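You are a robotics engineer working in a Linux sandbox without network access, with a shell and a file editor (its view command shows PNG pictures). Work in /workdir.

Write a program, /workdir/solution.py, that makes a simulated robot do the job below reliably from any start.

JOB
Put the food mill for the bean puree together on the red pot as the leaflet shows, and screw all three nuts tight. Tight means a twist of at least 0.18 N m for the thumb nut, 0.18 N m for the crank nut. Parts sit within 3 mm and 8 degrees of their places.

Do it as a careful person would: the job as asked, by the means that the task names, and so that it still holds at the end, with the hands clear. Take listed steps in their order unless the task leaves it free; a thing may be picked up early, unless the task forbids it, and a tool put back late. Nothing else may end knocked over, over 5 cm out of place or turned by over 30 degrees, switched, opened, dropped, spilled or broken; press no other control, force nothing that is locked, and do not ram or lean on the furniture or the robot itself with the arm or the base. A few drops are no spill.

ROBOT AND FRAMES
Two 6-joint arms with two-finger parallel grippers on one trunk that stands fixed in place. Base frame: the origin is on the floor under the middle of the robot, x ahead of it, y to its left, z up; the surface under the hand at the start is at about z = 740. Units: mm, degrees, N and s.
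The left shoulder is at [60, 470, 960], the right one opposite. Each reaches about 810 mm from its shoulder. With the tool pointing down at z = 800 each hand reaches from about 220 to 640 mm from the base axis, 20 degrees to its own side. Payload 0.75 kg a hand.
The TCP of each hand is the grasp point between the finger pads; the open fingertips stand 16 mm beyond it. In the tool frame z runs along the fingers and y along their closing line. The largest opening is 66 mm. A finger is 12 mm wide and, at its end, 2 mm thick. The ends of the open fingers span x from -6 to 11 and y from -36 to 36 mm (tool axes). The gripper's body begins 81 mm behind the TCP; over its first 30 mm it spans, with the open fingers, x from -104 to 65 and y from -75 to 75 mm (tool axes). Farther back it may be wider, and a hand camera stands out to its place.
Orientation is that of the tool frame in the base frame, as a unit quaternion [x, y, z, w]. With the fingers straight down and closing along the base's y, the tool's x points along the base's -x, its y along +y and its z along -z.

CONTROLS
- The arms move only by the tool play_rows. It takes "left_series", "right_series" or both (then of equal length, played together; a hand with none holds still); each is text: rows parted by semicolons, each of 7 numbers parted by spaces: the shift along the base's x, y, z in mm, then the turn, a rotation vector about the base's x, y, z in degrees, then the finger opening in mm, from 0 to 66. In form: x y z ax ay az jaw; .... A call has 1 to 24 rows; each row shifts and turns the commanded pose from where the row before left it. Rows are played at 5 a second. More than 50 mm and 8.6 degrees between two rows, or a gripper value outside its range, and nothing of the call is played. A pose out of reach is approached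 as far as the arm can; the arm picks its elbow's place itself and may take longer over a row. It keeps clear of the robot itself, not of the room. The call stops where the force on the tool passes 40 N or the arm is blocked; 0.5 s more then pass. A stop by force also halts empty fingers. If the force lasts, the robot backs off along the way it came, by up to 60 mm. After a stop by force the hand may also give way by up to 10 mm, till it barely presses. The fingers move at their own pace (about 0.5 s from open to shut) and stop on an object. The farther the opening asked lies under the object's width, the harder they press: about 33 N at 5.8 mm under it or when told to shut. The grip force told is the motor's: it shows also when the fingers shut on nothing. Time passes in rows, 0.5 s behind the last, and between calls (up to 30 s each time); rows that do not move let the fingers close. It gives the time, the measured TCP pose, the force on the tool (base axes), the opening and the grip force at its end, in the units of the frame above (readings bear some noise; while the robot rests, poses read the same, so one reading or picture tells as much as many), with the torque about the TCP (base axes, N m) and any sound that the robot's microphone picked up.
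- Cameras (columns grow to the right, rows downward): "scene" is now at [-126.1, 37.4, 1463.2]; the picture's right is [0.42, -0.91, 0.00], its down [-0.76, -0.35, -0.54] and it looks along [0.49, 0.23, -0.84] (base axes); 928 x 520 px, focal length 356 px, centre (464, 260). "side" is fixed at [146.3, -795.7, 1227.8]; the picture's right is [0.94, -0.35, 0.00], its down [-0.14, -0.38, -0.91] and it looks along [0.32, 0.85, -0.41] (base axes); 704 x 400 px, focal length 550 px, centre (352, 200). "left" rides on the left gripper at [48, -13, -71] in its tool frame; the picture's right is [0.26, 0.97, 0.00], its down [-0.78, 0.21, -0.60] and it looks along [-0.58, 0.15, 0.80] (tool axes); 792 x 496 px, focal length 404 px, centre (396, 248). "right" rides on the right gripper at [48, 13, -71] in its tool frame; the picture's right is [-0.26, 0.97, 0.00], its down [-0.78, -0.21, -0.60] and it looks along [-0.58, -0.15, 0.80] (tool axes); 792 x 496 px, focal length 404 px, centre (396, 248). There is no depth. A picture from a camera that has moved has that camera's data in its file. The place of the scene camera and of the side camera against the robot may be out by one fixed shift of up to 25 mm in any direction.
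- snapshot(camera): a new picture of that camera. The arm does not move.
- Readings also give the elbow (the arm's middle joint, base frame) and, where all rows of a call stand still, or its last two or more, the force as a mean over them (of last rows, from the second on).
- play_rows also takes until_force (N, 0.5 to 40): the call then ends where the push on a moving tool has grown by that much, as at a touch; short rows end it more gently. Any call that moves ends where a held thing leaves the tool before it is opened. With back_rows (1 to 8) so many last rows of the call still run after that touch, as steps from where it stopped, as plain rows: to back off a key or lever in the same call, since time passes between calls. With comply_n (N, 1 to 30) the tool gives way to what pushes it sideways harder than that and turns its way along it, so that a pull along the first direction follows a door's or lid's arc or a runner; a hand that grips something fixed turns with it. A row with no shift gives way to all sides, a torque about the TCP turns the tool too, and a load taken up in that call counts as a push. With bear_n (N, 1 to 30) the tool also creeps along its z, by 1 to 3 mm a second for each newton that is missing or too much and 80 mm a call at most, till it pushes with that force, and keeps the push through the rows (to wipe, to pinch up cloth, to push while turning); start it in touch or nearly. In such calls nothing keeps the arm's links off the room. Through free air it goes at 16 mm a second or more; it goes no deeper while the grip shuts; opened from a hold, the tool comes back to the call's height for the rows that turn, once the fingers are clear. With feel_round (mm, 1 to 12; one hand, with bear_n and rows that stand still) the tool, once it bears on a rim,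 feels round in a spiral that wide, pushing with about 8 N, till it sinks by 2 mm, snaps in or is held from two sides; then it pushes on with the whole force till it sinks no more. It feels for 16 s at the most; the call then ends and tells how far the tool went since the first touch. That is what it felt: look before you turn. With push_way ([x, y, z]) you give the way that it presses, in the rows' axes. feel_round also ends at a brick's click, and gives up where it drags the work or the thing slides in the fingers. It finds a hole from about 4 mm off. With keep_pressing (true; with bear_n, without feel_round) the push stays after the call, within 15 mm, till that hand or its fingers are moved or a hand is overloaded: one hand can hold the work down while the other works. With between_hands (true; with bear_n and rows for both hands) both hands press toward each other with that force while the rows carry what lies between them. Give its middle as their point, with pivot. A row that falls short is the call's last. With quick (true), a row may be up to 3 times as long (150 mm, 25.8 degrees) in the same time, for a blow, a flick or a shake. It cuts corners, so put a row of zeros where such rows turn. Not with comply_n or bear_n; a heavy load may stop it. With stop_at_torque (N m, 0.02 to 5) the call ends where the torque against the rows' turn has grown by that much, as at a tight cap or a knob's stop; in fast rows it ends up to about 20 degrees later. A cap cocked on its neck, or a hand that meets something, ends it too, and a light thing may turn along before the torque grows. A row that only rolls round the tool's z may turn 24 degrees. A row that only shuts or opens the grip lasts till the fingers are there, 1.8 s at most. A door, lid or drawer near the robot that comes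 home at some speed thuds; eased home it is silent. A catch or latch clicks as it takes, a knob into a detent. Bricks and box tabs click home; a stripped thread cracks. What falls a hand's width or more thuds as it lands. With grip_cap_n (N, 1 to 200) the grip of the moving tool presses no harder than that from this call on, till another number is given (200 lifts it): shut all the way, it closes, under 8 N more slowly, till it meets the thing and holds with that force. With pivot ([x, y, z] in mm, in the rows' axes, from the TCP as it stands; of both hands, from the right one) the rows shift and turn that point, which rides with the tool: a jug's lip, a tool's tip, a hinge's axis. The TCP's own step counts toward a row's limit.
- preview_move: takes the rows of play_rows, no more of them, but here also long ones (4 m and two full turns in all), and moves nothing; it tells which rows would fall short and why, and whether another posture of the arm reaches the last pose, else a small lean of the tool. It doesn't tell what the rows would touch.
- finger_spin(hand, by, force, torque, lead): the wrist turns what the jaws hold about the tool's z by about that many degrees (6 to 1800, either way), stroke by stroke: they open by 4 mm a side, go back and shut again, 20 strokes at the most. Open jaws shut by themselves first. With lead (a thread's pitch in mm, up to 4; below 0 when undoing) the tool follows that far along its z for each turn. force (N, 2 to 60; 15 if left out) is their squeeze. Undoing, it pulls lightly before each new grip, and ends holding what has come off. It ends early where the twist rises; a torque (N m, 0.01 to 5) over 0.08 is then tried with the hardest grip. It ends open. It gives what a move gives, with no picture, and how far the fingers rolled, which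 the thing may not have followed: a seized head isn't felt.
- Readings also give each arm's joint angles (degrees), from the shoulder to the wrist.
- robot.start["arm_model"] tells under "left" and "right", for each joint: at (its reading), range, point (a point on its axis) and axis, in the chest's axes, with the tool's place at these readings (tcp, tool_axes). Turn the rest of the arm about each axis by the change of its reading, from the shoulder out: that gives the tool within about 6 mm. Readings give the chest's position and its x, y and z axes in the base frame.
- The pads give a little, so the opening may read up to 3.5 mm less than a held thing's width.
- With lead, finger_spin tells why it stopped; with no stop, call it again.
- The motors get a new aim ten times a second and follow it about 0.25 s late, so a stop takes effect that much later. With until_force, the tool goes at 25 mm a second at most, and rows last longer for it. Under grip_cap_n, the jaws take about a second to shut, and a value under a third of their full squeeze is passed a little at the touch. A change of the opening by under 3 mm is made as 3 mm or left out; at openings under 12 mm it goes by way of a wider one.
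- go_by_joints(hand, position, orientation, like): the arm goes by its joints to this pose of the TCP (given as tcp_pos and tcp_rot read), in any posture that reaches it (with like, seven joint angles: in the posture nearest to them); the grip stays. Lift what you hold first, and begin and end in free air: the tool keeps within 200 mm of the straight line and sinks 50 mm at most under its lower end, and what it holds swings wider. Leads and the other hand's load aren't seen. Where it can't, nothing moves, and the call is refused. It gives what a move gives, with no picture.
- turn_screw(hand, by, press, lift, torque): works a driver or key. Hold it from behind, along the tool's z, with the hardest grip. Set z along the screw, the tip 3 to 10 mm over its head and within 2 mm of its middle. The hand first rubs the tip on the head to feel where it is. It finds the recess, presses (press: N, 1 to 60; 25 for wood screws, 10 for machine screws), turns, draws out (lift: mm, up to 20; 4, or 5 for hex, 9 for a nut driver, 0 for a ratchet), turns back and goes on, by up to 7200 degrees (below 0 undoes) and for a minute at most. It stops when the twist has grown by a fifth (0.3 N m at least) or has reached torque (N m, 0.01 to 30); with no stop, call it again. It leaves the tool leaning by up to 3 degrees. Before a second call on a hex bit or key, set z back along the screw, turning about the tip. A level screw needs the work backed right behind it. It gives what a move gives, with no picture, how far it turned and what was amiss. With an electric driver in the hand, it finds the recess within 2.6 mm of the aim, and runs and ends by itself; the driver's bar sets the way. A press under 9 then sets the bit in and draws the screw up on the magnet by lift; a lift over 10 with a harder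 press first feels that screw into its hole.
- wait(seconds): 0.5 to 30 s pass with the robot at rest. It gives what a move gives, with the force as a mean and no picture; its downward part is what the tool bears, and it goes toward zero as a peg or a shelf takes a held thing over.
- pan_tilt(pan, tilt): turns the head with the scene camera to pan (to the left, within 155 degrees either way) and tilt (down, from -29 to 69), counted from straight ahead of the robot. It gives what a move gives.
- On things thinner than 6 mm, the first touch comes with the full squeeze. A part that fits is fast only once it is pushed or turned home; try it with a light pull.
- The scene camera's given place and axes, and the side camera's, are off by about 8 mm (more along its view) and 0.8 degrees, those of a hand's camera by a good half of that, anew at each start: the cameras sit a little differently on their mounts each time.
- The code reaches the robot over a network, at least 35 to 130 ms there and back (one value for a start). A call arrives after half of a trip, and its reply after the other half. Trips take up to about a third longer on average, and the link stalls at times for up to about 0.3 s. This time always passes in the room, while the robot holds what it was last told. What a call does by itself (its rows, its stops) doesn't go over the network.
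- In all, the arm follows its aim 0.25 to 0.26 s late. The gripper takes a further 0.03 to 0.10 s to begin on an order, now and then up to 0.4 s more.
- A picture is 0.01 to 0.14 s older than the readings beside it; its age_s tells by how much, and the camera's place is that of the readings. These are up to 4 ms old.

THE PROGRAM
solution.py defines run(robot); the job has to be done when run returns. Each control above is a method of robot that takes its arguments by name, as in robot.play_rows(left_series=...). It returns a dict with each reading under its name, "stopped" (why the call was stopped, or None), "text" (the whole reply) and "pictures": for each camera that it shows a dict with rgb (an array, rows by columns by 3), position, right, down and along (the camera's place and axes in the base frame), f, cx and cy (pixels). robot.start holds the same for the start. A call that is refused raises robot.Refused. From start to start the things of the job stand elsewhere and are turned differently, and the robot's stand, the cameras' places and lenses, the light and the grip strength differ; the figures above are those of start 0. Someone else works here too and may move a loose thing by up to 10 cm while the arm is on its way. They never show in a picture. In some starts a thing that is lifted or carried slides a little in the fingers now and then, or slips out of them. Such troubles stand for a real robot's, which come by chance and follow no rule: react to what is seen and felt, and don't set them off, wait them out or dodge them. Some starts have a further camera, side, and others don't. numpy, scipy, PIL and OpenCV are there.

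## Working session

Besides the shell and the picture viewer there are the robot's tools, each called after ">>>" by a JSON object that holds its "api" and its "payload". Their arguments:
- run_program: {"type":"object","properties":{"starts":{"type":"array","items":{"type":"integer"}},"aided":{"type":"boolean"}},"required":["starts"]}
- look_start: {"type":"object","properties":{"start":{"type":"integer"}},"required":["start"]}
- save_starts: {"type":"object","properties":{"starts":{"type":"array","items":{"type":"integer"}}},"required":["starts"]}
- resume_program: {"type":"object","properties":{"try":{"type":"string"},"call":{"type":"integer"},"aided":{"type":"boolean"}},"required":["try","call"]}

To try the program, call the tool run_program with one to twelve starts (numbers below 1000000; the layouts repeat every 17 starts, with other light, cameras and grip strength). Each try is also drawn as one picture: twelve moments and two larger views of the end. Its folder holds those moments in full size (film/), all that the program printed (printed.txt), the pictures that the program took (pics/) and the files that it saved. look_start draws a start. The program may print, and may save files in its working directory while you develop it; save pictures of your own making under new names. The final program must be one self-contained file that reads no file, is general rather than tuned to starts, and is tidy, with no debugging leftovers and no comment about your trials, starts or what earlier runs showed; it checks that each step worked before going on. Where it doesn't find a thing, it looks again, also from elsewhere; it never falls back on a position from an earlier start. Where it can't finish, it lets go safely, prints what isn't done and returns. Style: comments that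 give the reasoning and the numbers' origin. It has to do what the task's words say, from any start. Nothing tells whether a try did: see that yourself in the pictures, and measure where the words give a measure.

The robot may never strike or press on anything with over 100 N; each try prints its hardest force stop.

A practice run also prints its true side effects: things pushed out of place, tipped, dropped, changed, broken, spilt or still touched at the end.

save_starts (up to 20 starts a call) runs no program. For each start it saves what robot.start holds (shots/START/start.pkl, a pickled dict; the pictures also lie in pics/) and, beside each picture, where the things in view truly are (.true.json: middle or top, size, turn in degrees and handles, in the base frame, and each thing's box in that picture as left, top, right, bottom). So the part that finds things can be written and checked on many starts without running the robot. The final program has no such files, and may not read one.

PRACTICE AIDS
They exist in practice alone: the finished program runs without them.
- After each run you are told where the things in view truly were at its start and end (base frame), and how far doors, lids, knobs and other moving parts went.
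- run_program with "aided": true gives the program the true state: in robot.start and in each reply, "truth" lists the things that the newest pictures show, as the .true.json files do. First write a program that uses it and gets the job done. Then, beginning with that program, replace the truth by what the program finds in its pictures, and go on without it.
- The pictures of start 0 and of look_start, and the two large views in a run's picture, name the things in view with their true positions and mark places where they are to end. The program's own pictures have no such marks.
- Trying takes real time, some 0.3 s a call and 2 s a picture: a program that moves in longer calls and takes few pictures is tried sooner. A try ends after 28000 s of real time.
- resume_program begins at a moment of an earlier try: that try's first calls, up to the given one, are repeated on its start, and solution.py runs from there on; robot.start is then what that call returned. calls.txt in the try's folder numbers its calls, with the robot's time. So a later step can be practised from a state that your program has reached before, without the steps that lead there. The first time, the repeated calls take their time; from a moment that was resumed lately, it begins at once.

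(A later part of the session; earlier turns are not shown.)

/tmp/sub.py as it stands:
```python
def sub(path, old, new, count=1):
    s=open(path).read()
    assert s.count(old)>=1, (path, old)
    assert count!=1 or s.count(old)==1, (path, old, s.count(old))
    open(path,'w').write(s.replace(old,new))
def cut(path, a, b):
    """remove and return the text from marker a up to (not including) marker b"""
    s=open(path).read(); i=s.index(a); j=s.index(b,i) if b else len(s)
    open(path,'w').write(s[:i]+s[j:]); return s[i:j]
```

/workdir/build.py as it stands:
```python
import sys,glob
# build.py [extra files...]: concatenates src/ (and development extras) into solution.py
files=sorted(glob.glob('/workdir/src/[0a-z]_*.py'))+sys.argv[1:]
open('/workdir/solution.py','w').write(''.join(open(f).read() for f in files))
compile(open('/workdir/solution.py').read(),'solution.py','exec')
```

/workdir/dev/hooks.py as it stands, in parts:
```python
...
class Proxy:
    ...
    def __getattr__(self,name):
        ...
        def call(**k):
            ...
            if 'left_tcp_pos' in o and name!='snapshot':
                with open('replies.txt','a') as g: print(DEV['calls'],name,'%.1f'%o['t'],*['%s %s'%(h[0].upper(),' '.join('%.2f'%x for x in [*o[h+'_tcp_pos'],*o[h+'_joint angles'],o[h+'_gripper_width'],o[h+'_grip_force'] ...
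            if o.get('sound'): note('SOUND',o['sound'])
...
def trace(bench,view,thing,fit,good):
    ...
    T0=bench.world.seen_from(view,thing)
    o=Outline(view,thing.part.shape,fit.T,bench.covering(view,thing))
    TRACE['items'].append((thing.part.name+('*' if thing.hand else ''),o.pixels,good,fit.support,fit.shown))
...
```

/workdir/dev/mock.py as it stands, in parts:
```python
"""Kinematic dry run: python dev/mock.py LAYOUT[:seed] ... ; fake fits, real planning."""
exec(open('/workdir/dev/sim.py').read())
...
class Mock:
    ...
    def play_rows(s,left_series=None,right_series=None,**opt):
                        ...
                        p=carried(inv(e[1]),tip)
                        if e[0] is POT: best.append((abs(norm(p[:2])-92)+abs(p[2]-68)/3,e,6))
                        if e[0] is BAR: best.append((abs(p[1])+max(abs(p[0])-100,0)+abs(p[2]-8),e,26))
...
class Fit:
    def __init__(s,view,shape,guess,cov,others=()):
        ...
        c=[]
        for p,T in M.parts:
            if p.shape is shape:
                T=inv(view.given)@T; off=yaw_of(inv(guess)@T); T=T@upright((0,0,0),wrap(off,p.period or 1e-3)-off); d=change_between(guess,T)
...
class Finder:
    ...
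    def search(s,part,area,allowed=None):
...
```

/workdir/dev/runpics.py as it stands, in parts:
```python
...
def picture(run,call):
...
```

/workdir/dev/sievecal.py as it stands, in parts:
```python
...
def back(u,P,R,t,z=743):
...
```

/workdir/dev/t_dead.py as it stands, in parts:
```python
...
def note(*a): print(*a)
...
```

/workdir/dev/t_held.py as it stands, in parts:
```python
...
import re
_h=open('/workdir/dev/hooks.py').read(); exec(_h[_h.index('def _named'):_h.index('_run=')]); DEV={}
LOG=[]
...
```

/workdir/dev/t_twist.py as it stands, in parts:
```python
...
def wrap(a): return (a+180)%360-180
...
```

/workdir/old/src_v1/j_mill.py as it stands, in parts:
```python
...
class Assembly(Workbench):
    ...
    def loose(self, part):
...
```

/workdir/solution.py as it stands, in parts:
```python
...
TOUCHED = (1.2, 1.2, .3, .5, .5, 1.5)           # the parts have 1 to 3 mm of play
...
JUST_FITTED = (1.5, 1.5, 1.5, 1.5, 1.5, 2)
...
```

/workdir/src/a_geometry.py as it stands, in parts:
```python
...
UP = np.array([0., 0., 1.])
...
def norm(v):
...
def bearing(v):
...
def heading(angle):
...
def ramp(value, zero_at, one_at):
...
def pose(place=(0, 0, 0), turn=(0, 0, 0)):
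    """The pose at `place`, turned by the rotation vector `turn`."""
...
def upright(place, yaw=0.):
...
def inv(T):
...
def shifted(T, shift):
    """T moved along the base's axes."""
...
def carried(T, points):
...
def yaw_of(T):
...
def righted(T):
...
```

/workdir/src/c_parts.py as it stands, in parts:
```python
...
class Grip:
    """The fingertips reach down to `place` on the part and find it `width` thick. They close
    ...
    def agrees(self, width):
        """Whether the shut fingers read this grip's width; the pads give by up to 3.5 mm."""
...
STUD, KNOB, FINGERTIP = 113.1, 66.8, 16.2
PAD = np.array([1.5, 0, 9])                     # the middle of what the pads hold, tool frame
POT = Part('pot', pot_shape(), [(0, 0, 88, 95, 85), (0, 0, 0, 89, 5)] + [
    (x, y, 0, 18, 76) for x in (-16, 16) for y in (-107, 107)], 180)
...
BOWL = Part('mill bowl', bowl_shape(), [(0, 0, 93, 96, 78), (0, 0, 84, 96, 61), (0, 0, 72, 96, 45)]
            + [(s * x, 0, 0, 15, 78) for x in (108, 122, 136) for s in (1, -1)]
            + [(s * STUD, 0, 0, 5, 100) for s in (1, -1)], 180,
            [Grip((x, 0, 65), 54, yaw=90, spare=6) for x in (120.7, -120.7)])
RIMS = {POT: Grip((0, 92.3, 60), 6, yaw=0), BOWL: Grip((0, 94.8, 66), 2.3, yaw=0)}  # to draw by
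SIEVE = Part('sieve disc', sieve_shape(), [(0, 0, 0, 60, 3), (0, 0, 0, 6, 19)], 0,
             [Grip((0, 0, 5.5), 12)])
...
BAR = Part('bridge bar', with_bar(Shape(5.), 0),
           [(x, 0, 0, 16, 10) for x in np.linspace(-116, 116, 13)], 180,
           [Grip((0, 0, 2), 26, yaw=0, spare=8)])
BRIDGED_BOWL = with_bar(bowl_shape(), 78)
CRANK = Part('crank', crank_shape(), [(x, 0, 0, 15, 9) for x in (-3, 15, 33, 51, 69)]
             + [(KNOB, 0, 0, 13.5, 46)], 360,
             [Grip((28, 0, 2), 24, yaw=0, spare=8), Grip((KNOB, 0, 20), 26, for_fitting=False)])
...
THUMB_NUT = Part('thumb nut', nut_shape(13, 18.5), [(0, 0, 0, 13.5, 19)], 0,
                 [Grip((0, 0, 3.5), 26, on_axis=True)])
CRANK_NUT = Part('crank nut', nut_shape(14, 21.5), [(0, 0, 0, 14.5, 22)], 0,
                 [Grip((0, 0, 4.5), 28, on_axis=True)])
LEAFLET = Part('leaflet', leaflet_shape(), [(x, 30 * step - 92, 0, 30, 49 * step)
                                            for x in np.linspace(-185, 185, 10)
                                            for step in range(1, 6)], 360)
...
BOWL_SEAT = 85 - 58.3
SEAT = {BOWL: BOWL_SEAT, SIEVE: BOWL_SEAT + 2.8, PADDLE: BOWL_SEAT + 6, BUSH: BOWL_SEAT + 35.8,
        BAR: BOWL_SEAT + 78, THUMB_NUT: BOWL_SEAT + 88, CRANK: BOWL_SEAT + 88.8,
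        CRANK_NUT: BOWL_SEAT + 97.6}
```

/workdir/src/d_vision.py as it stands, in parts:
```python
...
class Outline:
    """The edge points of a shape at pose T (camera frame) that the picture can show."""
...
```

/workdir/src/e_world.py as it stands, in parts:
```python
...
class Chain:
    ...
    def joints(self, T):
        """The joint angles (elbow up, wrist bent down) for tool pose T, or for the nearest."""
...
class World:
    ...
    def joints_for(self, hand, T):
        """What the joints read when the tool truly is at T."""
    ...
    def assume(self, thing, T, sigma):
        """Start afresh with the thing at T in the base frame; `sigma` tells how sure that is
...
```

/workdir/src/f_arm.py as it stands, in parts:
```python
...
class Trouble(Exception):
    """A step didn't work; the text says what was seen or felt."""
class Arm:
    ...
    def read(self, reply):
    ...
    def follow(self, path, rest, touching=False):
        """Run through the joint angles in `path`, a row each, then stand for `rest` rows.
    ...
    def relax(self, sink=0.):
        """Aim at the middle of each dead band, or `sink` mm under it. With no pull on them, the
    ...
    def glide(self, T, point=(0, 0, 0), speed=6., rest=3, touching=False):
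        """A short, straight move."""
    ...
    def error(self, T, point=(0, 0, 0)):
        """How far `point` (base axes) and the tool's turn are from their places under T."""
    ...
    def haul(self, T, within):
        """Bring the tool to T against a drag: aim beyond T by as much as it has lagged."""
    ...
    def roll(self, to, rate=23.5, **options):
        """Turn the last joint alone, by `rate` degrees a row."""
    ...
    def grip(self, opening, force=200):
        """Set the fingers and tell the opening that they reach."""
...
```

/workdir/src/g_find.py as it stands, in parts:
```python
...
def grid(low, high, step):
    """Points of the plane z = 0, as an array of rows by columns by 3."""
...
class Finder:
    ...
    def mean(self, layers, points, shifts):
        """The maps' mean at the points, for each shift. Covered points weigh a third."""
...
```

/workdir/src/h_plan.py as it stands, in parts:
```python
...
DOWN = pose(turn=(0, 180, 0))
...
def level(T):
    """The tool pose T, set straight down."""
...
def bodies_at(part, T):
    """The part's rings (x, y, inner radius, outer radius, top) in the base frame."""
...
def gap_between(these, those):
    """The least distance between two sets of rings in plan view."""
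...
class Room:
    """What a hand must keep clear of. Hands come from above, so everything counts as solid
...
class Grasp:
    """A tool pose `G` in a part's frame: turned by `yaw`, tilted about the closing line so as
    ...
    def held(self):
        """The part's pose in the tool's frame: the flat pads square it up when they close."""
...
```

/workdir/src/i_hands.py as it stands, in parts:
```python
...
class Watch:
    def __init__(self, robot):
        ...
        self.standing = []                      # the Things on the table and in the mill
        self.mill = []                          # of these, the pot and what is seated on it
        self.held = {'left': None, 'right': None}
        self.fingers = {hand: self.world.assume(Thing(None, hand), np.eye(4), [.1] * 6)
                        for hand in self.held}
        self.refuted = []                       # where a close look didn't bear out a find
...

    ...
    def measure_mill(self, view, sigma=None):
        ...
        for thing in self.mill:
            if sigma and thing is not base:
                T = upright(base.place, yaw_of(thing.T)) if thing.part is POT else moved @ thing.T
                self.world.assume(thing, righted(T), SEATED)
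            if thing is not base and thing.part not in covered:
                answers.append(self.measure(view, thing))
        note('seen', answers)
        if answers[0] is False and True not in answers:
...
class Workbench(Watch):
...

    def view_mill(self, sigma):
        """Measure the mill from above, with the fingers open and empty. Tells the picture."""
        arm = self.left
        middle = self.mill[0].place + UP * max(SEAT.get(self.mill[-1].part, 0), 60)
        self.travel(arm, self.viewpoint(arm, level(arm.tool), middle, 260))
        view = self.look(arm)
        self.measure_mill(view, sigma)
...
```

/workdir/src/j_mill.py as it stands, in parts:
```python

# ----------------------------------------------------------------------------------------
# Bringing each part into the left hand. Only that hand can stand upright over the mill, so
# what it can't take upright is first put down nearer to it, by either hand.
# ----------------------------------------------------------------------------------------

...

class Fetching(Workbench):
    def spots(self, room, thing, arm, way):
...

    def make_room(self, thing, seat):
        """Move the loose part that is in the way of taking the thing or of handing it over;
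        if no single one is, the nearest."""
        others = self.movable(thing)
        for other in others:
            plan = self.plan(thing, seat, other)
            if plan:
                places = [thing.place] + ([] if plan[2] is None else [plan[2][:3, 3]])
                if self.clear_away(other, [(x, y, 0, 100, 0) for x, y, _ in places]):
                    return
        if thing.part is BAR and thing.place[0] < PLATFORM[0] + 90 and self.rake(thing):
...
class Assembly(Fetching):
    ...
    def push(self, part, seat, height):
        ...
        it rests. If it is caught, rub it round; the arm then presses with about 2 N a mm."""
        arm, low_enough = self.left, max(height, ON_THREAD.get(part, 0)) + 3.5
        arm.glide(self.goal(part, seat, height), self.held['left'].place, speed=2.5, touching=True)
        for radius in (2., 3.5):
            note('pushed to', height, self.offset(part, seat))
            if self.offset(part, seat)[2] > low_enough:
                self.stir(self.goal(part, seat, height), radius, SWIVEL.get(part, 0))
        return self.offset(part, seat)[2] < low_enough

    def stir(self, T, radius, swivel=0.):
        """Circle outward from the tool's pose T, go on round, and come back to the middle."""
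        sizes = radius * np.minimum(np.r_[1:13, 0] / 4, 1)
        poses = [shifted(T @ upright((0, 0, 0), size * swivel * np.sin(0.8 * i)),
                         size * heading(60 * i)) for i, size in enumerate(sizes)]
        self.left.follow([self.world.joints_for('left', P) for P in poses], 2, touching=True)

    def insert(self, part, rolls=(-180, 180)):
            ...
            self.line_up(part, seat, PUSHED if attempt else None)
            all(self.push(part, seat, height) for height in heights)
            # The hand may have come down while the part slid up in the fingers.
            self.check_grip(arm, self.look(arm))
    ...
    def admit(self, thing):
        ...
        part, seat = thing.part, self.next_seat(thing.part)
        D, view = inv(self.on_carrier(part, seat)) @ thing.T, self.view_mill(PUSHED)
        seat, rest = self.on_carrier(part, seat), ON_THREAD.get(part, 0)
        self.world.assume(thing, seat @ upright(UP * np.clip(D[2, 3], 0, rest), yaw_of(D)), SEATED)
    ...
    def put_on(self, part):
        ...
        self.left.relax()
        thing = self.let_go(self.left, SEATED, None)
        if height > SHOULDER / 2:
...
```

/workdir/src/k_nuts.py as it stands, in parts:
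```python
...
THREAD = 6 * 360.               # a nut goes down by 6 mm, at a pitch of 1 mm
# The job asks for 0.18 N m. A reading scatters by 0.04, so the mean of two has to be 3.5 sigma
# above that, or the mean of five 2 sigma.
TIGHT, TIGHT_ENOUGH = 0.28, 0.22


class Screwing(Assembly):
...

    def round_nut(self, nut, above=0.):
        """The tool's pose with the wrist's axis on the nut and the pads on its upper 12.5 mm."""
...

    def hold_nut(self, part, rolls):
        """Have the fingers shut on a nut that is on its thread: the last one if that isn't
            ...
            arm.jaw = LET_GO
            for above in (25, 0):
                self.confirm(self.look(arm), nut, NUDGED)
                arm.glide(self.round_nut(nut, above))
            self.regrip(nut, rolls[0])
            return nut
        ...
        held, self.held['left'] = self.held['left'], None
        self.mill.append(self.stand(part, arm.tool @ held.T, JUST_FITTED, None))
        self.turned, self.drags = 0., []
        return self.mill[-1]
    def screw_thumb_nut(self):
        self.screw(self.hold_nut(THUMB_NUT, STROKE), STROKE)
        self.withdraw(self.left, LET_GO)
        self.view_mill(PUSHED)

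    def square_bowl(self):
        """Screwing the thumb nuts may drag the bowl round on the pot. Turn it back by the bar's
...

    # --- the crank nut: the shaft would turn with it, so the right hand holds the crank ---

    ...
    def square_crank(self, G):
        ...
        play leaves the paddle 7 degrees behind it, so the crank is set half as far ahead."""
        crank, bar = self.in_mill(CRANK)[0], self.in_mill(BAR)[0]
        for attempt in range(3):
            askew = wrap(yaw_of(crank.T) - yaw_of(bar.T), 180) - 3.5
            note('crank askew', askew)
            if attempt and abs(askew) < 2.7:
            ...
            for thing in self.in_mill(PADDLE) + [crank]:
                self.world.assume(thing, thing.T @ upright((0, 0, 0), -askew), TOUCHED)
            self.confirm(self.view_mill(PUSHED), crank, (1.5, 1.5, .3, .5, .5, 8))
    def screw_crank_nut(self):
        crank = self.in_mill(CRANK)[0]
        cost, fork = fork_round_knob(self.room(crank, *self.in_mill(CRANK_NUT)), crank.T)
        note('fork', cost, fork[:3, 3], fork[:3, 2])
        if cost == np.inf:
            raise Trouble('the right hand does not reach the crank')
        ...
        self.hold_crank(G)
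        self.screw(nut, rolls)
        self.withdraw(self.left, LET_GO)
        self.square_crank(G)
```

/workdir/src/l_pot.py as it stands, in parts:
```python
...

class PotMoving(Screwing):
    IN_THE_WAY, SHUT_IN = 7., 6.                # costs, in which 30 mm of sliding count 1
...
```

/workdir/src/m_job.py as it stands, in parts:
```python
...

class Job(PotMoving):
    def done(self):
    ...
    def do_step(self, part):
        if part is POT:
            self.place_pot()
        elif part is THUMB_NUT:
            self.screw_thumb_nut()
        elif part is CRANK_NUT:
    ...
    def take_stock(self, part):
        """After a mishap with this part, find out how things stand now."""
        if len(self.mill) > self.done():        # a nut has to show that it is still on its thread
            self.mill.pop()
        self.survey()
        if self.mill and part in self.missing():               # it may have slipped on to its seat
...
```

```bash
cd /workdir && python - <<'EOF'
exec(open('/tmp/sub.py').read())
import os
p='src/j_mill.py'
sub(p,"""                self.stir(self.goal(part, seat, height), radius, SWIVEL.get(part, 0))
""","""                self.stir(self.goal(part, seat, height), radius, SWIVEL.get(part, 0), held.place)
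""")
sub(p,"""        arm, low_enough = self.left, max(height, ON_THREAD.get(part, 0)) + 3.5
        arm.glide(self.goal(part, seat, height), self.held['left'].place, speed=2.5, touching=True)
""","""        held, low_enough = self.held['left'], max(height, ON_THREAD.get(part, 0)) + 3.5
        self.left.glide(self.goal(part, seat, height), held.place, speed=2.5, touching=True)
""")
sub(p,'''    def stir(self, T, radius, swivel=0.):
        """Circle outward from the tool's pose T, go on round, and come back to the middle."""
        sizes = radius * np.minimum(np.r_[1:13, 0] / 4, 1)
        poses = [shifted(T @ upright((0, 0, 0), size * swivel * np.sin(0.8 * i)),
                         size * heading(60 * i)) for i, size in enumerate(sizes)]
        self.left.follow([self.world.joints_for('left', P) for P in poses], 2, touching=True)
''','''    def stir(self, T, radius, swivel=0., pivot=PAD):
        """Circle outward from the tool's pose T, go on round, and come back to the middle."""
        path = []
        for i, size in enumerate(radius * np.minimum(np.r_[1:13, 0] / 4, 1)):
            turned = T @ upright(pivot, size * swivel * np.sin(0.8 * i)) @ pose(-pivot)
            path.append(self.world.joints_for('left', shifted(turned, size * heading(60 * i))))
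        self.left.follow(path, 2, touching=True)
''')
sub(p,"""            all(self.push(part, seat, height) for height in heights)
""","""            for height in heights:
                if not self.push(part, seat, height):
                    break
""")
s=open(p).read()
i=s.index("\n\n# ----------------------------------------------------------------------------------------\n# Laying the parts")
open('src/k_fetch.py','w').write(s[:i]); open('src/l_mill.py','w').write(s[i:]); os.remove(p)
os.rename('src/k_nuts.py','src/m_nuts.py'); os.rename('src/m_job.py','src/n_job.py'); os.rename('src/l_pot.py','src/j_drag.py')
p='src/j_drag.py'
cut(p,"class PotMoving",None)
open(p,'a').write('''class Dragging(Workbench):
    IN_THE_WAY, SHUT_IN = 7., 6.                # costs, in which 30 mm of sliding count 1

    def hindrances(self, pot, site):
        """The rings that the pot sweeps on its way to the site and that the mill takes there,
        and what each other thing costs. It is in the way if the pot would meet it, and shut in
        if no hand could lift it from beside the mill."""
        def outline(T, other):                  # the bowl's handles pass over all but the tall
            tall = other.height > BOWL_SEAT + 55 and len(self.mill) > 1
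            return mill_at(self.world, T) if tall else bodies_at(POT, T)

        way, mill, costs = slide(pot.T, site, 4), mill_at(self.world, site), {}
        for thing in self.standing:
            part, rings = thing.part, bodies_at(thing.part, thing.T)
            if thing is pot or thing in self.mill:
                continue
            now, *later = (gap_between(rings, outline(T, part)) for T in (pot.T, *way))
            met = min(later) < min(now - .1, 14)
            if part is LEAFLET:
                met |= site is not pot.T and gap_between(rings, mill) < 14
                costs[thing] = np.inf if met else 0.
                continue
            beside = bodies_at(POT, site) if part is BOWL else mill         # the bowl goes first
            room = Room(self.world, self.loose(LEAFLET), [beside], spare=2.)
            gap = gap_between(rings, beside)
            costs[thing] = np.clip(40 - gap, 0, 45) / 15
            if met:
                costs[thing] = self.IN_THE_WAY
            elif gap < 8 or gap < 90 and not any(can_take(room, way, part, thing.T)
                                                 for way in (TILTED, RIGHT_HAND)):
                costs[thing] = self.SHUT_IN
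        return np.vstack([mill] + [bodies_at(POT, T) for T in way]), costs

    def best_site(self, pot, freeing=None):
        """Where the pot had best stand: near, little turned, and with little to clear away. For
        `freeing` a thing that the mill shuts in, it need not be a place to work at."""
        sites, bare = [], Room(self.world, self.loose(LEAFLET))
        for place in grid((280, -60), (680, 460), 12.).reshape(-1, 3) + self.world.table * UP:
            for turn in range(-75, 76, 15):
                T, cost = upright(place, yaw_of(pot.T) + turn), abs(turn) / 5
                cost += min(work_cost(self.world, T, 12), 8 if freeing else np.inf)
                cost += norm(place - pot.place) / 30
                if cost < (16 if freeing else np.inf) and self.on_table([(*place[:2], 0, 84, 0)]):
                    sites.append((cost, T))
        best, least = None, np.inf
        for cost, T in sorted(sites, key=lambda site: site[0]):
            if cost >= least:
                break
            if freeing and gap_between(bodies_at(freeing.part, freeing.T),
                                       mill_at(self.world, T)) < 20:
                continue
            costs = self.hindrances(pot, T)[1]
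            cost += sum(costs.values())
            if (cost < least and costs.get(freeing, 0) < self.SHUT_IN
                    and self.rim_grasp(*self.by_top(pot, T), bare)):
                best, least = T, cost
        if best is None:
            raise Trouble('no better place is found for the pot')
        return best

    def by_top(self, pot, site):
        """What to take hold of in order to draw the pot to the site, and where that goes."""
        top = self.mill[1] if len(self.mill) > 1 else pot
        return top, site @ inv(pot.T) @ top.T

    def rim_grasp(self, thing, site, room):
        """The pot or bowl trails the fingers, so they take the rim on the side that leads. The
        pot's handles are at 0 and 180 degrees; the bowl's are at 90 and 270, under the bar."""
        rim, shift, best, least = RIMS[thing.part], (site - thing.T)[:3, 3], None, np.inf
        for around in range(0, 360, 15):
            if abs(wrap(around - 90 * (thing.part is BOWL), 180)) < 30:
                continue
            for yaw in rim.yaws:
                grasp = Grasp(rim, yaw)
                grasp.G = upright((0, 0, 0), around) @ grasp.G
                astray = wrap(bearing(shift) - yaw_of(thing.T) - around - 90)
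                cost = abs(astray) / 3 * ramp(norm(shift), 0, 10) + sum(
                    room.cost('left', T @ grasp.G, rim.opening)
                    for T in (thing.T, *slide(thing.T, site, 2)))
                rolls = [self.left.chain.joints(T @ grasp.G)[5] for T in (thing.T, site)]
                if cost < least and abs(rolls[1] - rolls[0]) < 150:
                    best, least = grasp, cost
        return best

    def drag(self, thing, site):
        """Pinch the rim of the pot or the bowl, and slide that to the site."""
        arm, grasp = self.left, self.rim_grasp(thing, site, self.room(thing, *self.mill))
        if grasp is None:
            raise Trouble('no way is found to take hold of the %s' % thing.part.name)
        self.park(self.right)
        if self.close_in(arm, thing, grasp) is None:
            return
        start = thing.T
        G = inv(start) @ arm.tool
        count = int(max(norm((site - start)[:3, 3]) / 5, abs(yaw_of(inv(start) @ site)))) + 1
        arm.follow([self.world.joints_for('left', T @ G) for T in slide(start, site, count)], 2,
                   touching=True)
        arm.haul(site @ G, within=2.)
        note('dragged', arm.error(site @ G))
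        moved = righted(arm.tool @ inv(G)) @ inv(start)
        for rider in self.mill or [thing]:
            # A bowl that is turned leaves the pot as it was.
            T = moved @ rider.T
            T = upright(T[:3, 3], yaw_of(rider.T)) if rider.part is POT and rider is not thing else T
            self.world.assume(rider, T, (8, 8, .2, .1, .1, 8))
        self.withdraw(arm, grasp.grip.opening + 6)
''')
EOF
```

```text
(no output)
```

```bash
cd /workdir && python - <<'EOF'
import re,glob
for run in sorted(glob.glob('runs/024_*')):
    cks=[int(m[1]) for m in re.finditer(r'\[(\d+) \d+s\] === checkpoint (?:[2-9]|10)_',open(run+'/notes.txt').read())]
    out=[]
    for l in open(run+'/fits.txt'):
        t=l.split()
        if int(t[0]) in cks and t[2]=='pot': m=re.search(r'sup (\S+) shown (\S+)',l); out.append('%s/%s'%(m[1][1:],m[2][1:]))
    print(run[-7:],*out)
EOF
```

```text
start35 .81/.12 .00/.00 .00/.00 .00/.00 .87/.09 .80/.12 .78/.12 .88/.15
start36 .80/.21 .00/.00 .00/.00 .85/.24 .78/.18 .81/.15 .85/.12 .78/.12 .00/.00
start37 .52/.14 .00/.00 .75/.11 .00/.00 .61/.04 .71/.14 .65/.11 .66/.12
start38 .00/.00 .00/.00 .62/.14 .85/.04 .00/.00
start39 .00/.00 .57/.18 .53/.25 .67/.19 .76/.12 .65/.13 .58/.13 .53/.11 .72/.21
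start40 .67/.24 .76/.19 .81/.06 .77/.17 .74/.19 .65/.13 .73/.15
start41 .00/.00 .00/.00 .78/.18 .83/.12 .85/.22 .74/.15
start43 .00/.00 .71/.17 .00/.00 .69/.12 .79/.05 .65/.05 .70/.23 .78/.12 .68/.17 .45/.16
start45 .66/.15 .00/.00 .74/.19 .64/.17 .70/.22 .81/.09
start47 .44/.23 .00/.00 .71/.19 .00/.00 .76/.18
start48 .66/.15 .00/.00 .81/.08 .76/.12 .77/.08 .83/.10 .84/.17 .73/.17 .79/.17
start49 .76/.12 .00/.00 .38/.12 .00/.00 .70/.17 .53/.08 .71/.11 .73/.10 .57/.14
```

```bash
cd /workdir && python - <<'EOF'
exec(open('/tmp/sub.py').read())
p='src/c_parts.py'
sub(p,"""RIMS = {POT: Grip((0, 92.3, 60), 6, yaw=0), BOWL: Grip((0, 94.8, 66), 2.3, yaw=0)}  # to draw by
""","""# Both can be drawn along by the rim, at these angles from their y axis: clear of the handles.
RIMS = {POT: (Grip((0, 92.3, 60), 6, yaw=0), range(30, 151, 15)),
        BOWL: (Grip((0, 94.8, 66), 2.3, yaw=0), range(-45, 46, 15))}
""")
p='src/j_drag.py'
cut(p,"    def best_site(self",None)
open(p,'a').write('''    def best_site(self, pot, freeing=None):
        """Where the pot had best stand: near, little turned, and with little to clear away. For
        `freeing` a thing that the mill shuts in, it need not be a place to work at."""
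        sites, bare = [], Room(self.world, self.loose(LEAFLET))
        for place in grid((280, -60), (680, 460), 12.).reshape(-1, 3) + self.world.table * UP:
            far = norm(place - pot.place)
            for turn in range(-75, 76, 15) if len(self.mill) < 2 else (0,):
                T = upright(place, yaw_of(pot.T) + turn)
                cost = work_cost(self.world, T, 12)
                if freeing:
                    gap = gap_between(bodies_at(freeing.part, freeing.T), mill_at(self.world, T))
                    cost = min(cost, 8) if gap > 20 and 20 < far < 130 else np.inf
                if cost < np.inf and self.on_table([(*place[:2], 0, 84, 0)]):
                    sites.append((cost + far / 30 + abs(turn) / 5, T))
        best, least = None, np.inf
        for cost, T in sorted(sites, key=lambda site: site[0]):
            if cost < least:
                costs = self.hindrances(pot, T)[1]
                cost += sum(costs.values()) if costs.get(freeing, 0) < self.SHUT_IN else np.inf
            if cost < least and self.rim_grasp(*self.by_top(pot, T), bare):
                best, least = T, cost
        if best is None:
            raise Trouble('no better place is found for the pot')
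        return best

    def by_top(self, pot, site):
        """What to take hold of in order to draw the pot to the site, and where that goes."""
        top = self.mill[1] if len(self.mill) > 1 else pot
        return top, site @ inv(pot.T) @ top.T

    def rim_grasp(self, thing, site, room):
        """The pot or bowl trails the fingers, so they take its rim on the side that leads."""
        (rim, angles), shift = RIMS[thing.part], (site - thing.T)[:3, 3]
        best, least = None, np.inf
        for around in np.r_[angles, np.add(angles, 180)]:
            for yaw in rim.yaws:
                grasp = Grasp(rim, yaw)
                grasp.G = upright((0, 0, 0), around) @ grasp.G
                astray = wrap(bearing(shift) - yaw_of(thing.T) - around - 90)
                cost = abs(astray) / 3 * ramp(norm(shift), 0, 10) + sum(
                    room.cost('left', T @ grasp.G, rim.opening)
                    for T in (thing.T, *slide(thing.T, site, 2)))
                rolls = [self.left.chain.joints(T @ grasp.G)[5] for T in (thing.T, site)]
                if cost < least and abs(rolls[1] - rolls[0]) < 150:
                    best, least = grasp, cost
        return best

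    def drag(self, thing, site):
        """Pinch the rim of the pot or the bowl, and slide that to the site."""
        arm, grasp = self.left, self.rim_grasp(thing, site, self.room(thing, *self.mill))
        if grasp is None:
            raise Trouble('no way is found to take hold of the %s' % thing.part.name)
        self.park(self.right)
        if self.close_in(arm, thing, grasp) is None:
            return
        start, G = thing.T, inv(thing.T) @ arm.tool
        count = int(max(norm((site - start)[:3, 3]) / 5, abs(yaw_of(inv(start) @ site)))) + 1
        arm.follow([self.world.joints_for('left', T @ G) for T in slide(start, site, count)], 2,
                   touching=True)
        arm.haul(site @ G, within=2.)
        note('dragged', arm.error(site @ G))
        moved = righted(arm.tool @ inv(G)) @ inv(start)
        for rider in self.mill or [thing]:
            T = moved @ rider.T
            if rider.part is POT and rider is not thing:        # the bowl turns freely in it
                T = upright(T[:3, 3], yaw_of(rider.T))
            self.world.assume(rider, T, (8, 8, .2, .1, .1, 8))
        self.withdraw(arm, grasp.grip.opening + 6)

    def square_bowl(self):
        """Screwing may drag the bowl round on the pot: turn it back. Looking along the bar, the
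        camera sees both handles of the pot."""
        pot, bowl = self.mill[:2]
        outward = bearing(bowl.place - self.left.chain.shoulder)
        tool = upright((0, 0, 0), outward + wrap(yaw_of(bowl.T) - outward, 180)) @ DOWN
        for _ in range(4):
            self.view_mill(PUSHED, tool)
            askew = wrap(yaw_of(bowl.T) - yaw_of(pot.T), 180)
            note('bowl askew', askew)
            if abs(askew) < 3.5:
                return
            self.drag(bowl, bowl.T @ upright((0, 0, 0), -askew))
''')
p='src/i_hands.py'
sub(p,'''    def view_mill(self, sigma):
        """Measure the mill from above, with the fingers open and empty. Tells the picture."""
        arm = self.left
        middle = self.mill[0].place + UP * max(SEAT.get(self.mill[-1].part, 0), 60)
        self.travel(arm, self.viewpoint(arm, level(arm.tool), middle, 260))
''','''    def view_mill(self, sigma, tool=None):
        """Measure the mill from above, with the fingers open and empty. Tells the picture."""
        arm, tool = self.left, level(self.left.tool) if tool is None else tool
        middle = self.mill[0].place + UP * max(SEAT.get(self.mill[-1].part, 0), 60)
        self.travel(arm, self.viewpoint(arm, tool, middle, 260))
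''')
sub(p,"""            if sigma and thing is not base:
                T = upright(base.place, yaw_of(thing.T)) if thing.part is POT else moved @ thing.T
                self.world.assume(thing, righted(T), SEATED)
            if thing is not base and thing.part not in covered:
                answers.append(self.measure(view, thing))
""","""            if thing is base:
                continue
            if sigma and thing.part is POT:
                self.world.assume(thing, upright(base.place, yaw_of(thing.T)), SEATED[:5] + sigma[5:])
            elif sigma:
                self.world.assume(thing, righted(moved @ thing.T), SEATED)
            if thing.part not in covered:       # of the pot, little but its handles may show
                answers.append(self.measure(view, thing, 0.08 if thing.part is POT else 0.12))
""")
p='src/k_fetch.py'
sub(p,"class Fetching(Workbench)","class Fetching(Dragging)")
sub(p,'''    def make_room(self, thing, seat):
        """Move the loose part that is in the way of taking the thing or of handing it over;
        if no single one is, the nearest."""
''','''    def draw_pot(self, pot, site):
        """Clear one thing away from the site or from the way there, or else draw the pot there.
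        Tells True if there was nothing left to do."""
        reserved, costs = self.hindrances(pot, site)
        blockers = [thing for thing in costs if costs[thing] >= self.SHUT_IN]
        note('site', 'pot at', pot.place[:2], yaw_of(pot.T), 'to', site[:2, 3], yaw_of(site), [b.part.name for b in blockers])
        if any(self.clear_away(thing, reserved + (0, 0, 0, 15, 0)) for thing in blockers):
            return False
        if site is pot.T:
            return True
        if self.IN_THE_WAY in costs.values():
            raise Trouble('the way of the pot can not be cleared')
        self.drag(*self.by_top(pot, site))
        return False

    def place_pot(self):
        """Have the pot stand where the mill can be built on it, with room round it."""
        arm = self.left
        for _ in range(16):
            if self.mill:
                self.view_mill(PUSHED)
                pot = self.mill[0]
            else:
                pot = self.require(POT)
                facing = upright((0, 0, 0), bearing(pot.place - arm.chain.shoulder)) @ DOWN
                pot = self.inspect(arm, pot, facing)
            if pot and self.draw_pot(pot, pot.T if work_cost(self.world, pot.T, 0) < np.inf
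                                     else self.best_site(pot)):
                self.mill = self.mill or [pot]
                return
        raise Trouble('the pot could not be brought within reach')

    def free_from_mill(self, thing):
        """Draw the mill away from a thing that stands too near to it. If it can't be worked on
        there, put the thing aside and bring the mill back."""
        pot = self.mill[0]
        home = mill_at(self.world, pot.T)
        self.draw_pot(pot, self.best_site(pot, thing))
        self.view_mill(PUSHED)
        if work_cost(self.world, pot.T, 0) == np.inf:
            self.clear_away(thing, home + (0, 0, 0, 40, 0))
            self.place_pot()

    def make_room(self, thing, seat):
        """Move what is in the way of taking the thing or of handing it over: the loose part or
        the mill that alone is to blame, or else the nearest."""
''')
sub(p,"""        for other in others:
            if (norm(other.place - thing.place) < 160
                    and self.clear_away(other, [(*thing.place[:2], 0, 160, 0)])):
                return
        raise Trouble('no way is found to take up the %s' % thing.part.name)
""","""        by_mill = self.mill and thing.rise == 0 and gap_between(
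            bodies_at(thing.part, thing.T), mill_at(self.world, self.mill[0].T)) < 90
        if not (by_mill and self.plan(thing, seat, *self.mill)):
            for other in others:
                if (norm(other.place - thing.place) < 160
                        and self.clear_away(other, [(*thing.place[:2], 0, 160, 0)])):
                    return
        if not by_mill:
            raise Trouble('no way is found to take up the %s' % thing.part.name)
        self.free_from_mill(thing)
""")
p='src/m_nuts.py'
cut(p,"    def square_bowl(self)","    # --- the crank nut")
cut(p,"    def round_nut(self","    def hold_nut(self")
sub(p,"    def hold_nut(self",'''    def centre_on(self, nut, above, within):
        """Set the wrist's axis on the nut, and the pads so far above its upper 12.5 mm."""
        arm, T = self.left, level(self.left.tool)
        tips = self.world.table + SEAT[nut.part] + nut.part.height - 12.5 + above
        tips += np.clip(self.height_of(nut), 0, ON_THREAD[nut.part])
        T = shifted(T, np.r_[nut.place[:2], tips] - carried(T, TIPS))
        for _ in range(4):
            error = arm.error(T, TIPS)
            if norm(error[:2]) > within or abs(error[2]) > 2.5:
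                arm.glide(T, TIPS, rest=2)
        return arm.error(T, TIPS)

    def regrip(self, nut, roll):
        """Open, roll back, set the wrist's axis on the nut and shut. The hand may have drawn the
        mill along, so the nut is looked for where the fingers had it."""
        arm = self.left
        had = np.r_[carried(arm.tool, TIPS)[:2], nut.place[2]]
        self.world.assume(nut, upright(had), (3, 3, 1.5, .3, .3, 1))
        arm.relax()
        arm.grip(LET_GO)
        self.centre_on(nut, 1.5, within=4.)
        if arm.way[:5].any():
            arm.relax()
        self.steady_crank()
        arm.roll(roll)
        self.drags.append(abs(arm.twist))
        if not self.confirm(self.look(arm), nut, NUDGED):
            raise Trouble('the %s is not seen on its thread' % nut.part.name)
        error = self.centre_on(nut, 0., within=1.6)
        arm.grip(0)
        note('regrip: nut up', self.height_of(nut), nut.place[:2], 'err', error[:5], 'w', arm.width, 'drag', self.drags[-1])
        if not nut.part.grips[0].agrees(arm.width):
            raise Trouble('the %s is not between the fingers' % nut.part.name)
        arm.relax(FOLLOW)

    def tighten(self, nut, rolls):
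        """Turn on in small steps and tell whether the nut got tight, or False if it doesn't bear
        yet. Fingers that slip walk off the nut, so they grip anew after ten steps; and the
        longer they slip, the less margin is asked for."""
        arm, step = self.left, STEP[nut.part]
        for enough in np.linspace(0.28, 0.19, 6):
            self.regrip(nut, np.clip(arm.rolled - 10 * step, rolls[0], rolls[1] - 11 * step))
            twists, drag = [0.], float(np.median(self.drags))
            while len(twists) <= 10 and np.mean(twists[-2:]) < TIGHT:
                arm.roll(arm.rolled + step)
                twists.append(arm.twist - drag)
            note('tighten', drag, np.array(twists))
            if np.mean(twists[-2:]) >= TIGHT or np.mean(twists[-6:]) > enough:
                return True
            if np.mean(twists[-6:]) < 0.07:
                return False
        raise Trouble('the fingers slip on the %s' % nut.part.name)

    def screw(self, nut, rolls):
        """Run the nut, which the fingers hold, down stroke by stroke till the twist rises, then
        tighten it. A twist that rises early comes from a finger that has met something."""
        arm = self.left
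        for _ in range(int(1.7 * THREAD / (rolls[1] - rolls[0])) + 3):
            start = arm.rolled
            stopped = start < rolls[1] - 15 and arm.roll(rolls[1], 11., stop_at_torque=0.11)['stopped']
            self.turned += arm.rolled - start
            note('stroke', self.turned / 360, arm.twist, stopped and stopped[20:70])
            nearly_down = self.turned > .75 * THREAD or self.height_of(nut) < 2
            if stopped and nearly_down and self.tighten(nut, rolls):
                self.tight.append(nut)
                arm.relax()
                self.withdraw(arm, LET_GO)
                return
            self.regrip(nut, rolls[0])
        raise Trouble('the %s does not get tight' % nut.part.name)

''')
sub(p,"""            for above in (25, 0):
                self.confirm(self.look(arm), nut, NUDGED)
                arm.glide(self.round_nut(nut, above))
""","""            for above in (25, 1.5):
                self.confirm(self.look(arm), nut, NUDGED)
                self.centre_on(nut, above, within=2.)
""")
sub(p,"""        self.mill.append(self.stand(part, arm.tool @ held.T, JUST_FITTED, None))
""","""        self.mill.append(self.stand(part, arm.tool @ held.T, SEATED, None))
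        arm.relax(FOLLOW)
""")
sub(p,"""        self.withdraw(self.left, LET_GO)
        self.view_mill(PUSHED)
""","""        self.view_mill(PUSHED)
""")
sub(p,"""        self.screw(nut, rolls)
        self.withdraw(self.left, LET_GO)
""","""        self.screw(nut, rolls)
""")
sub(p,"""# The job asks for 0.18 N m. A reading scatters by 0.04, so the mean of two has to be 3.5 sigma
# above that, or the mean of five 2 sigma.
TIGHT, TIGHT_ENOUGH = 0.28, 0.22
""","""FOLLOW = 2.5                    # mm that the hand aims low, so as not to hold the nut back
TIPS = np.array([0, 0, FINGERTIP])
# The job asks for 0.18 N m. A reading scatters by 0.04, so the mean of two has to be 4.5 sigma
# above that. Once a nut bears, a degree adds 0.018 N m on a stud and 0.003 N m on the crank.
TIGHT, STEP = 0.31, {THUMB_NUT: 3.5, CRANK_NUT: 5.5}
""")
sub(p,"""        crank, bar = self.in_mill(CRANK)[0], self.in_mill(BAR)[0]
        for attempt in range(3):
            askew = wrap(yaw_of(crank.T) - yaw_of(bar.T), 180) - 3.5
""","""        crank = self.in_mill(CRANK)[0]
        for attempt in range(3):
            askew = wrap(yaw_of(crank.T) - yaw_of(self.mill[1].T), 180) - 3.5
""")
sub(p,"upright((0, 0, 0), -askew), TOUCHED)","upright((0, 0, 0), -askew), SEATED)")
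p='src/n_job.py'
sub(p,"class Job(PotMoving)","class Job(Screwing)")
sub(p,"""        if part is POT:
            self.place_pot()
        elif part is THUMB_NUT:
""","""        if part is POT or work_cost(self.world, self.mill[0].T, -10) == np.inf:
            self.place_pot()
        elif part is THUMB_NUT:
""")
sub(p,"""        if len(self.mill) > self.done():        # a nut has to show that it is still on its thread
            self.mill.pop()
""","""        if len(self.mill) > self.done() and self.turned < THREAD / 3:
            self.mill.pop()                     # the nut has to show that it is on its thread
""")
sub(p,"JUST_FITTED, None)","SEATED, None)")
sub(p,"""            self.mill = []
""","""            self.mill = []
        elif self.mill:
            self.view_mill(PUSHED)
""")
sub('dev/hooks.py',"o=Outline(view,thing.part.shape,","o=Outline(view,thing.shape,")
sub('dev/hooks.py',"""for h in ('left','right') if h+'_series' in k],file=g)""","""for h in ('left','right')],'L' if 'left_series' in k else 'R',file=g)""")
sub('dev/mock.py',"            if p.shape is shape:","            if p.shape is shape or p is BOWL and shape is BRIDGED_BOWL:")
sub('dev/mock.py',"if e[0] is POT: best.append((abs(norm(p[:2])-92)+abs(p[2]-68)/3,e,6))","if e[0] is POT: best.append((abs(norm(p[:2])-92)+abs(p[2]-68),e,6))\n                        if e[0] is BOWL: best.append((abs(norm(p[:2])-94.8)+abs(p[2]-73),e,2.3))")
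EOF
grep -n "TOUCHED\|JUST_FITTED\|POT_RIM\|round_nut" src/*.py; python build.py dev/hooks.py; sed -n '/def square_crank/,$p' src/m_nuts.py
```

```text
    def square_crank(self, G):
        """Lead the held crank by its knob till it lies along the bar, and let it go. The square's
        play leaves the paddle 7 degrees behind it, so the crank is set half as far ahead."""
        crank = self.in_mill(CRANK)[0]
        for attempt in range(3):
            askew = wrap(yaw_of(crank.T) - yaw_of(self.mill[1].T), 180) - 3.5
            note('crank askew', askew)
            if attempt and abs(askew) < 2.7:
                return
            if attempt:
                self.park(self.left)
                self.hold_crank(G)
            # The fingers have to cross their play, which is worth 1.5 degrees, before they push.
            turn = -askew - 1.5 * (np.sign(askew) if attempt else -1)
            self.fork = self.fork @ inv(G) @ upright((0, 0, 0), turn) @ G
            self.steady_crank(within=2.)
            self.release_crank()
            for thing in self.in_mill(PADDLE) + [crank]:
                self.world.assume(thing, thing.T @ upright((0, 0, 0), -askew), SEATED)
            self.confirm(self.view_mill(PUSHED), crank, (1.5, 1.5, .3, .5, .5, 8))

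    def screw_crank_nut(self):
        crank = self.in_mill(CRANK)[0]
        cost, fork = fork_round_knob(self.room(crank, *self.in_mill(CRANK_NUT)), crank.T)
        note('fork', cost, fork[:3, 3], fork[:3, 2])
        if cost == np.inf:
            raise Trouble('the right hand does not reach the crank')
        # The long side of the left gripper's body has to keep 65 degrees off the right hand.
        away = wrap(bearing(crank.place - self.left.chain.shoulder) - bearing(-fork[:3, 2]))
        rolls = max((STROKE[0], away - 65), (away + 65, STROKE[1]), key=np.diff)
        note('rolls', away, rolls)
        G = inv(crank.T) @ fork
        nut = self.hold_nut(CRANK_NUT, rolls)
        self.hold_crank(G)
        self.screw(nut, rolls)
        self.square_crank(G)Traceback (most recent call last):
  File "/workdir/build.py", line 5, in <module>
    compile(open('/workdir/solution.py').read(),'solution.py','exec')
    ~~~~~~~^^^^^^^^^^^^^^^^^^^^^^^^^^^^^^^^^^^^^^^^^^^^^^^^^^^^^^^^^^
  File "solution.py", line 2416
    , part, rolls):
                 ^
SyntaxError: unmatched ')'
```

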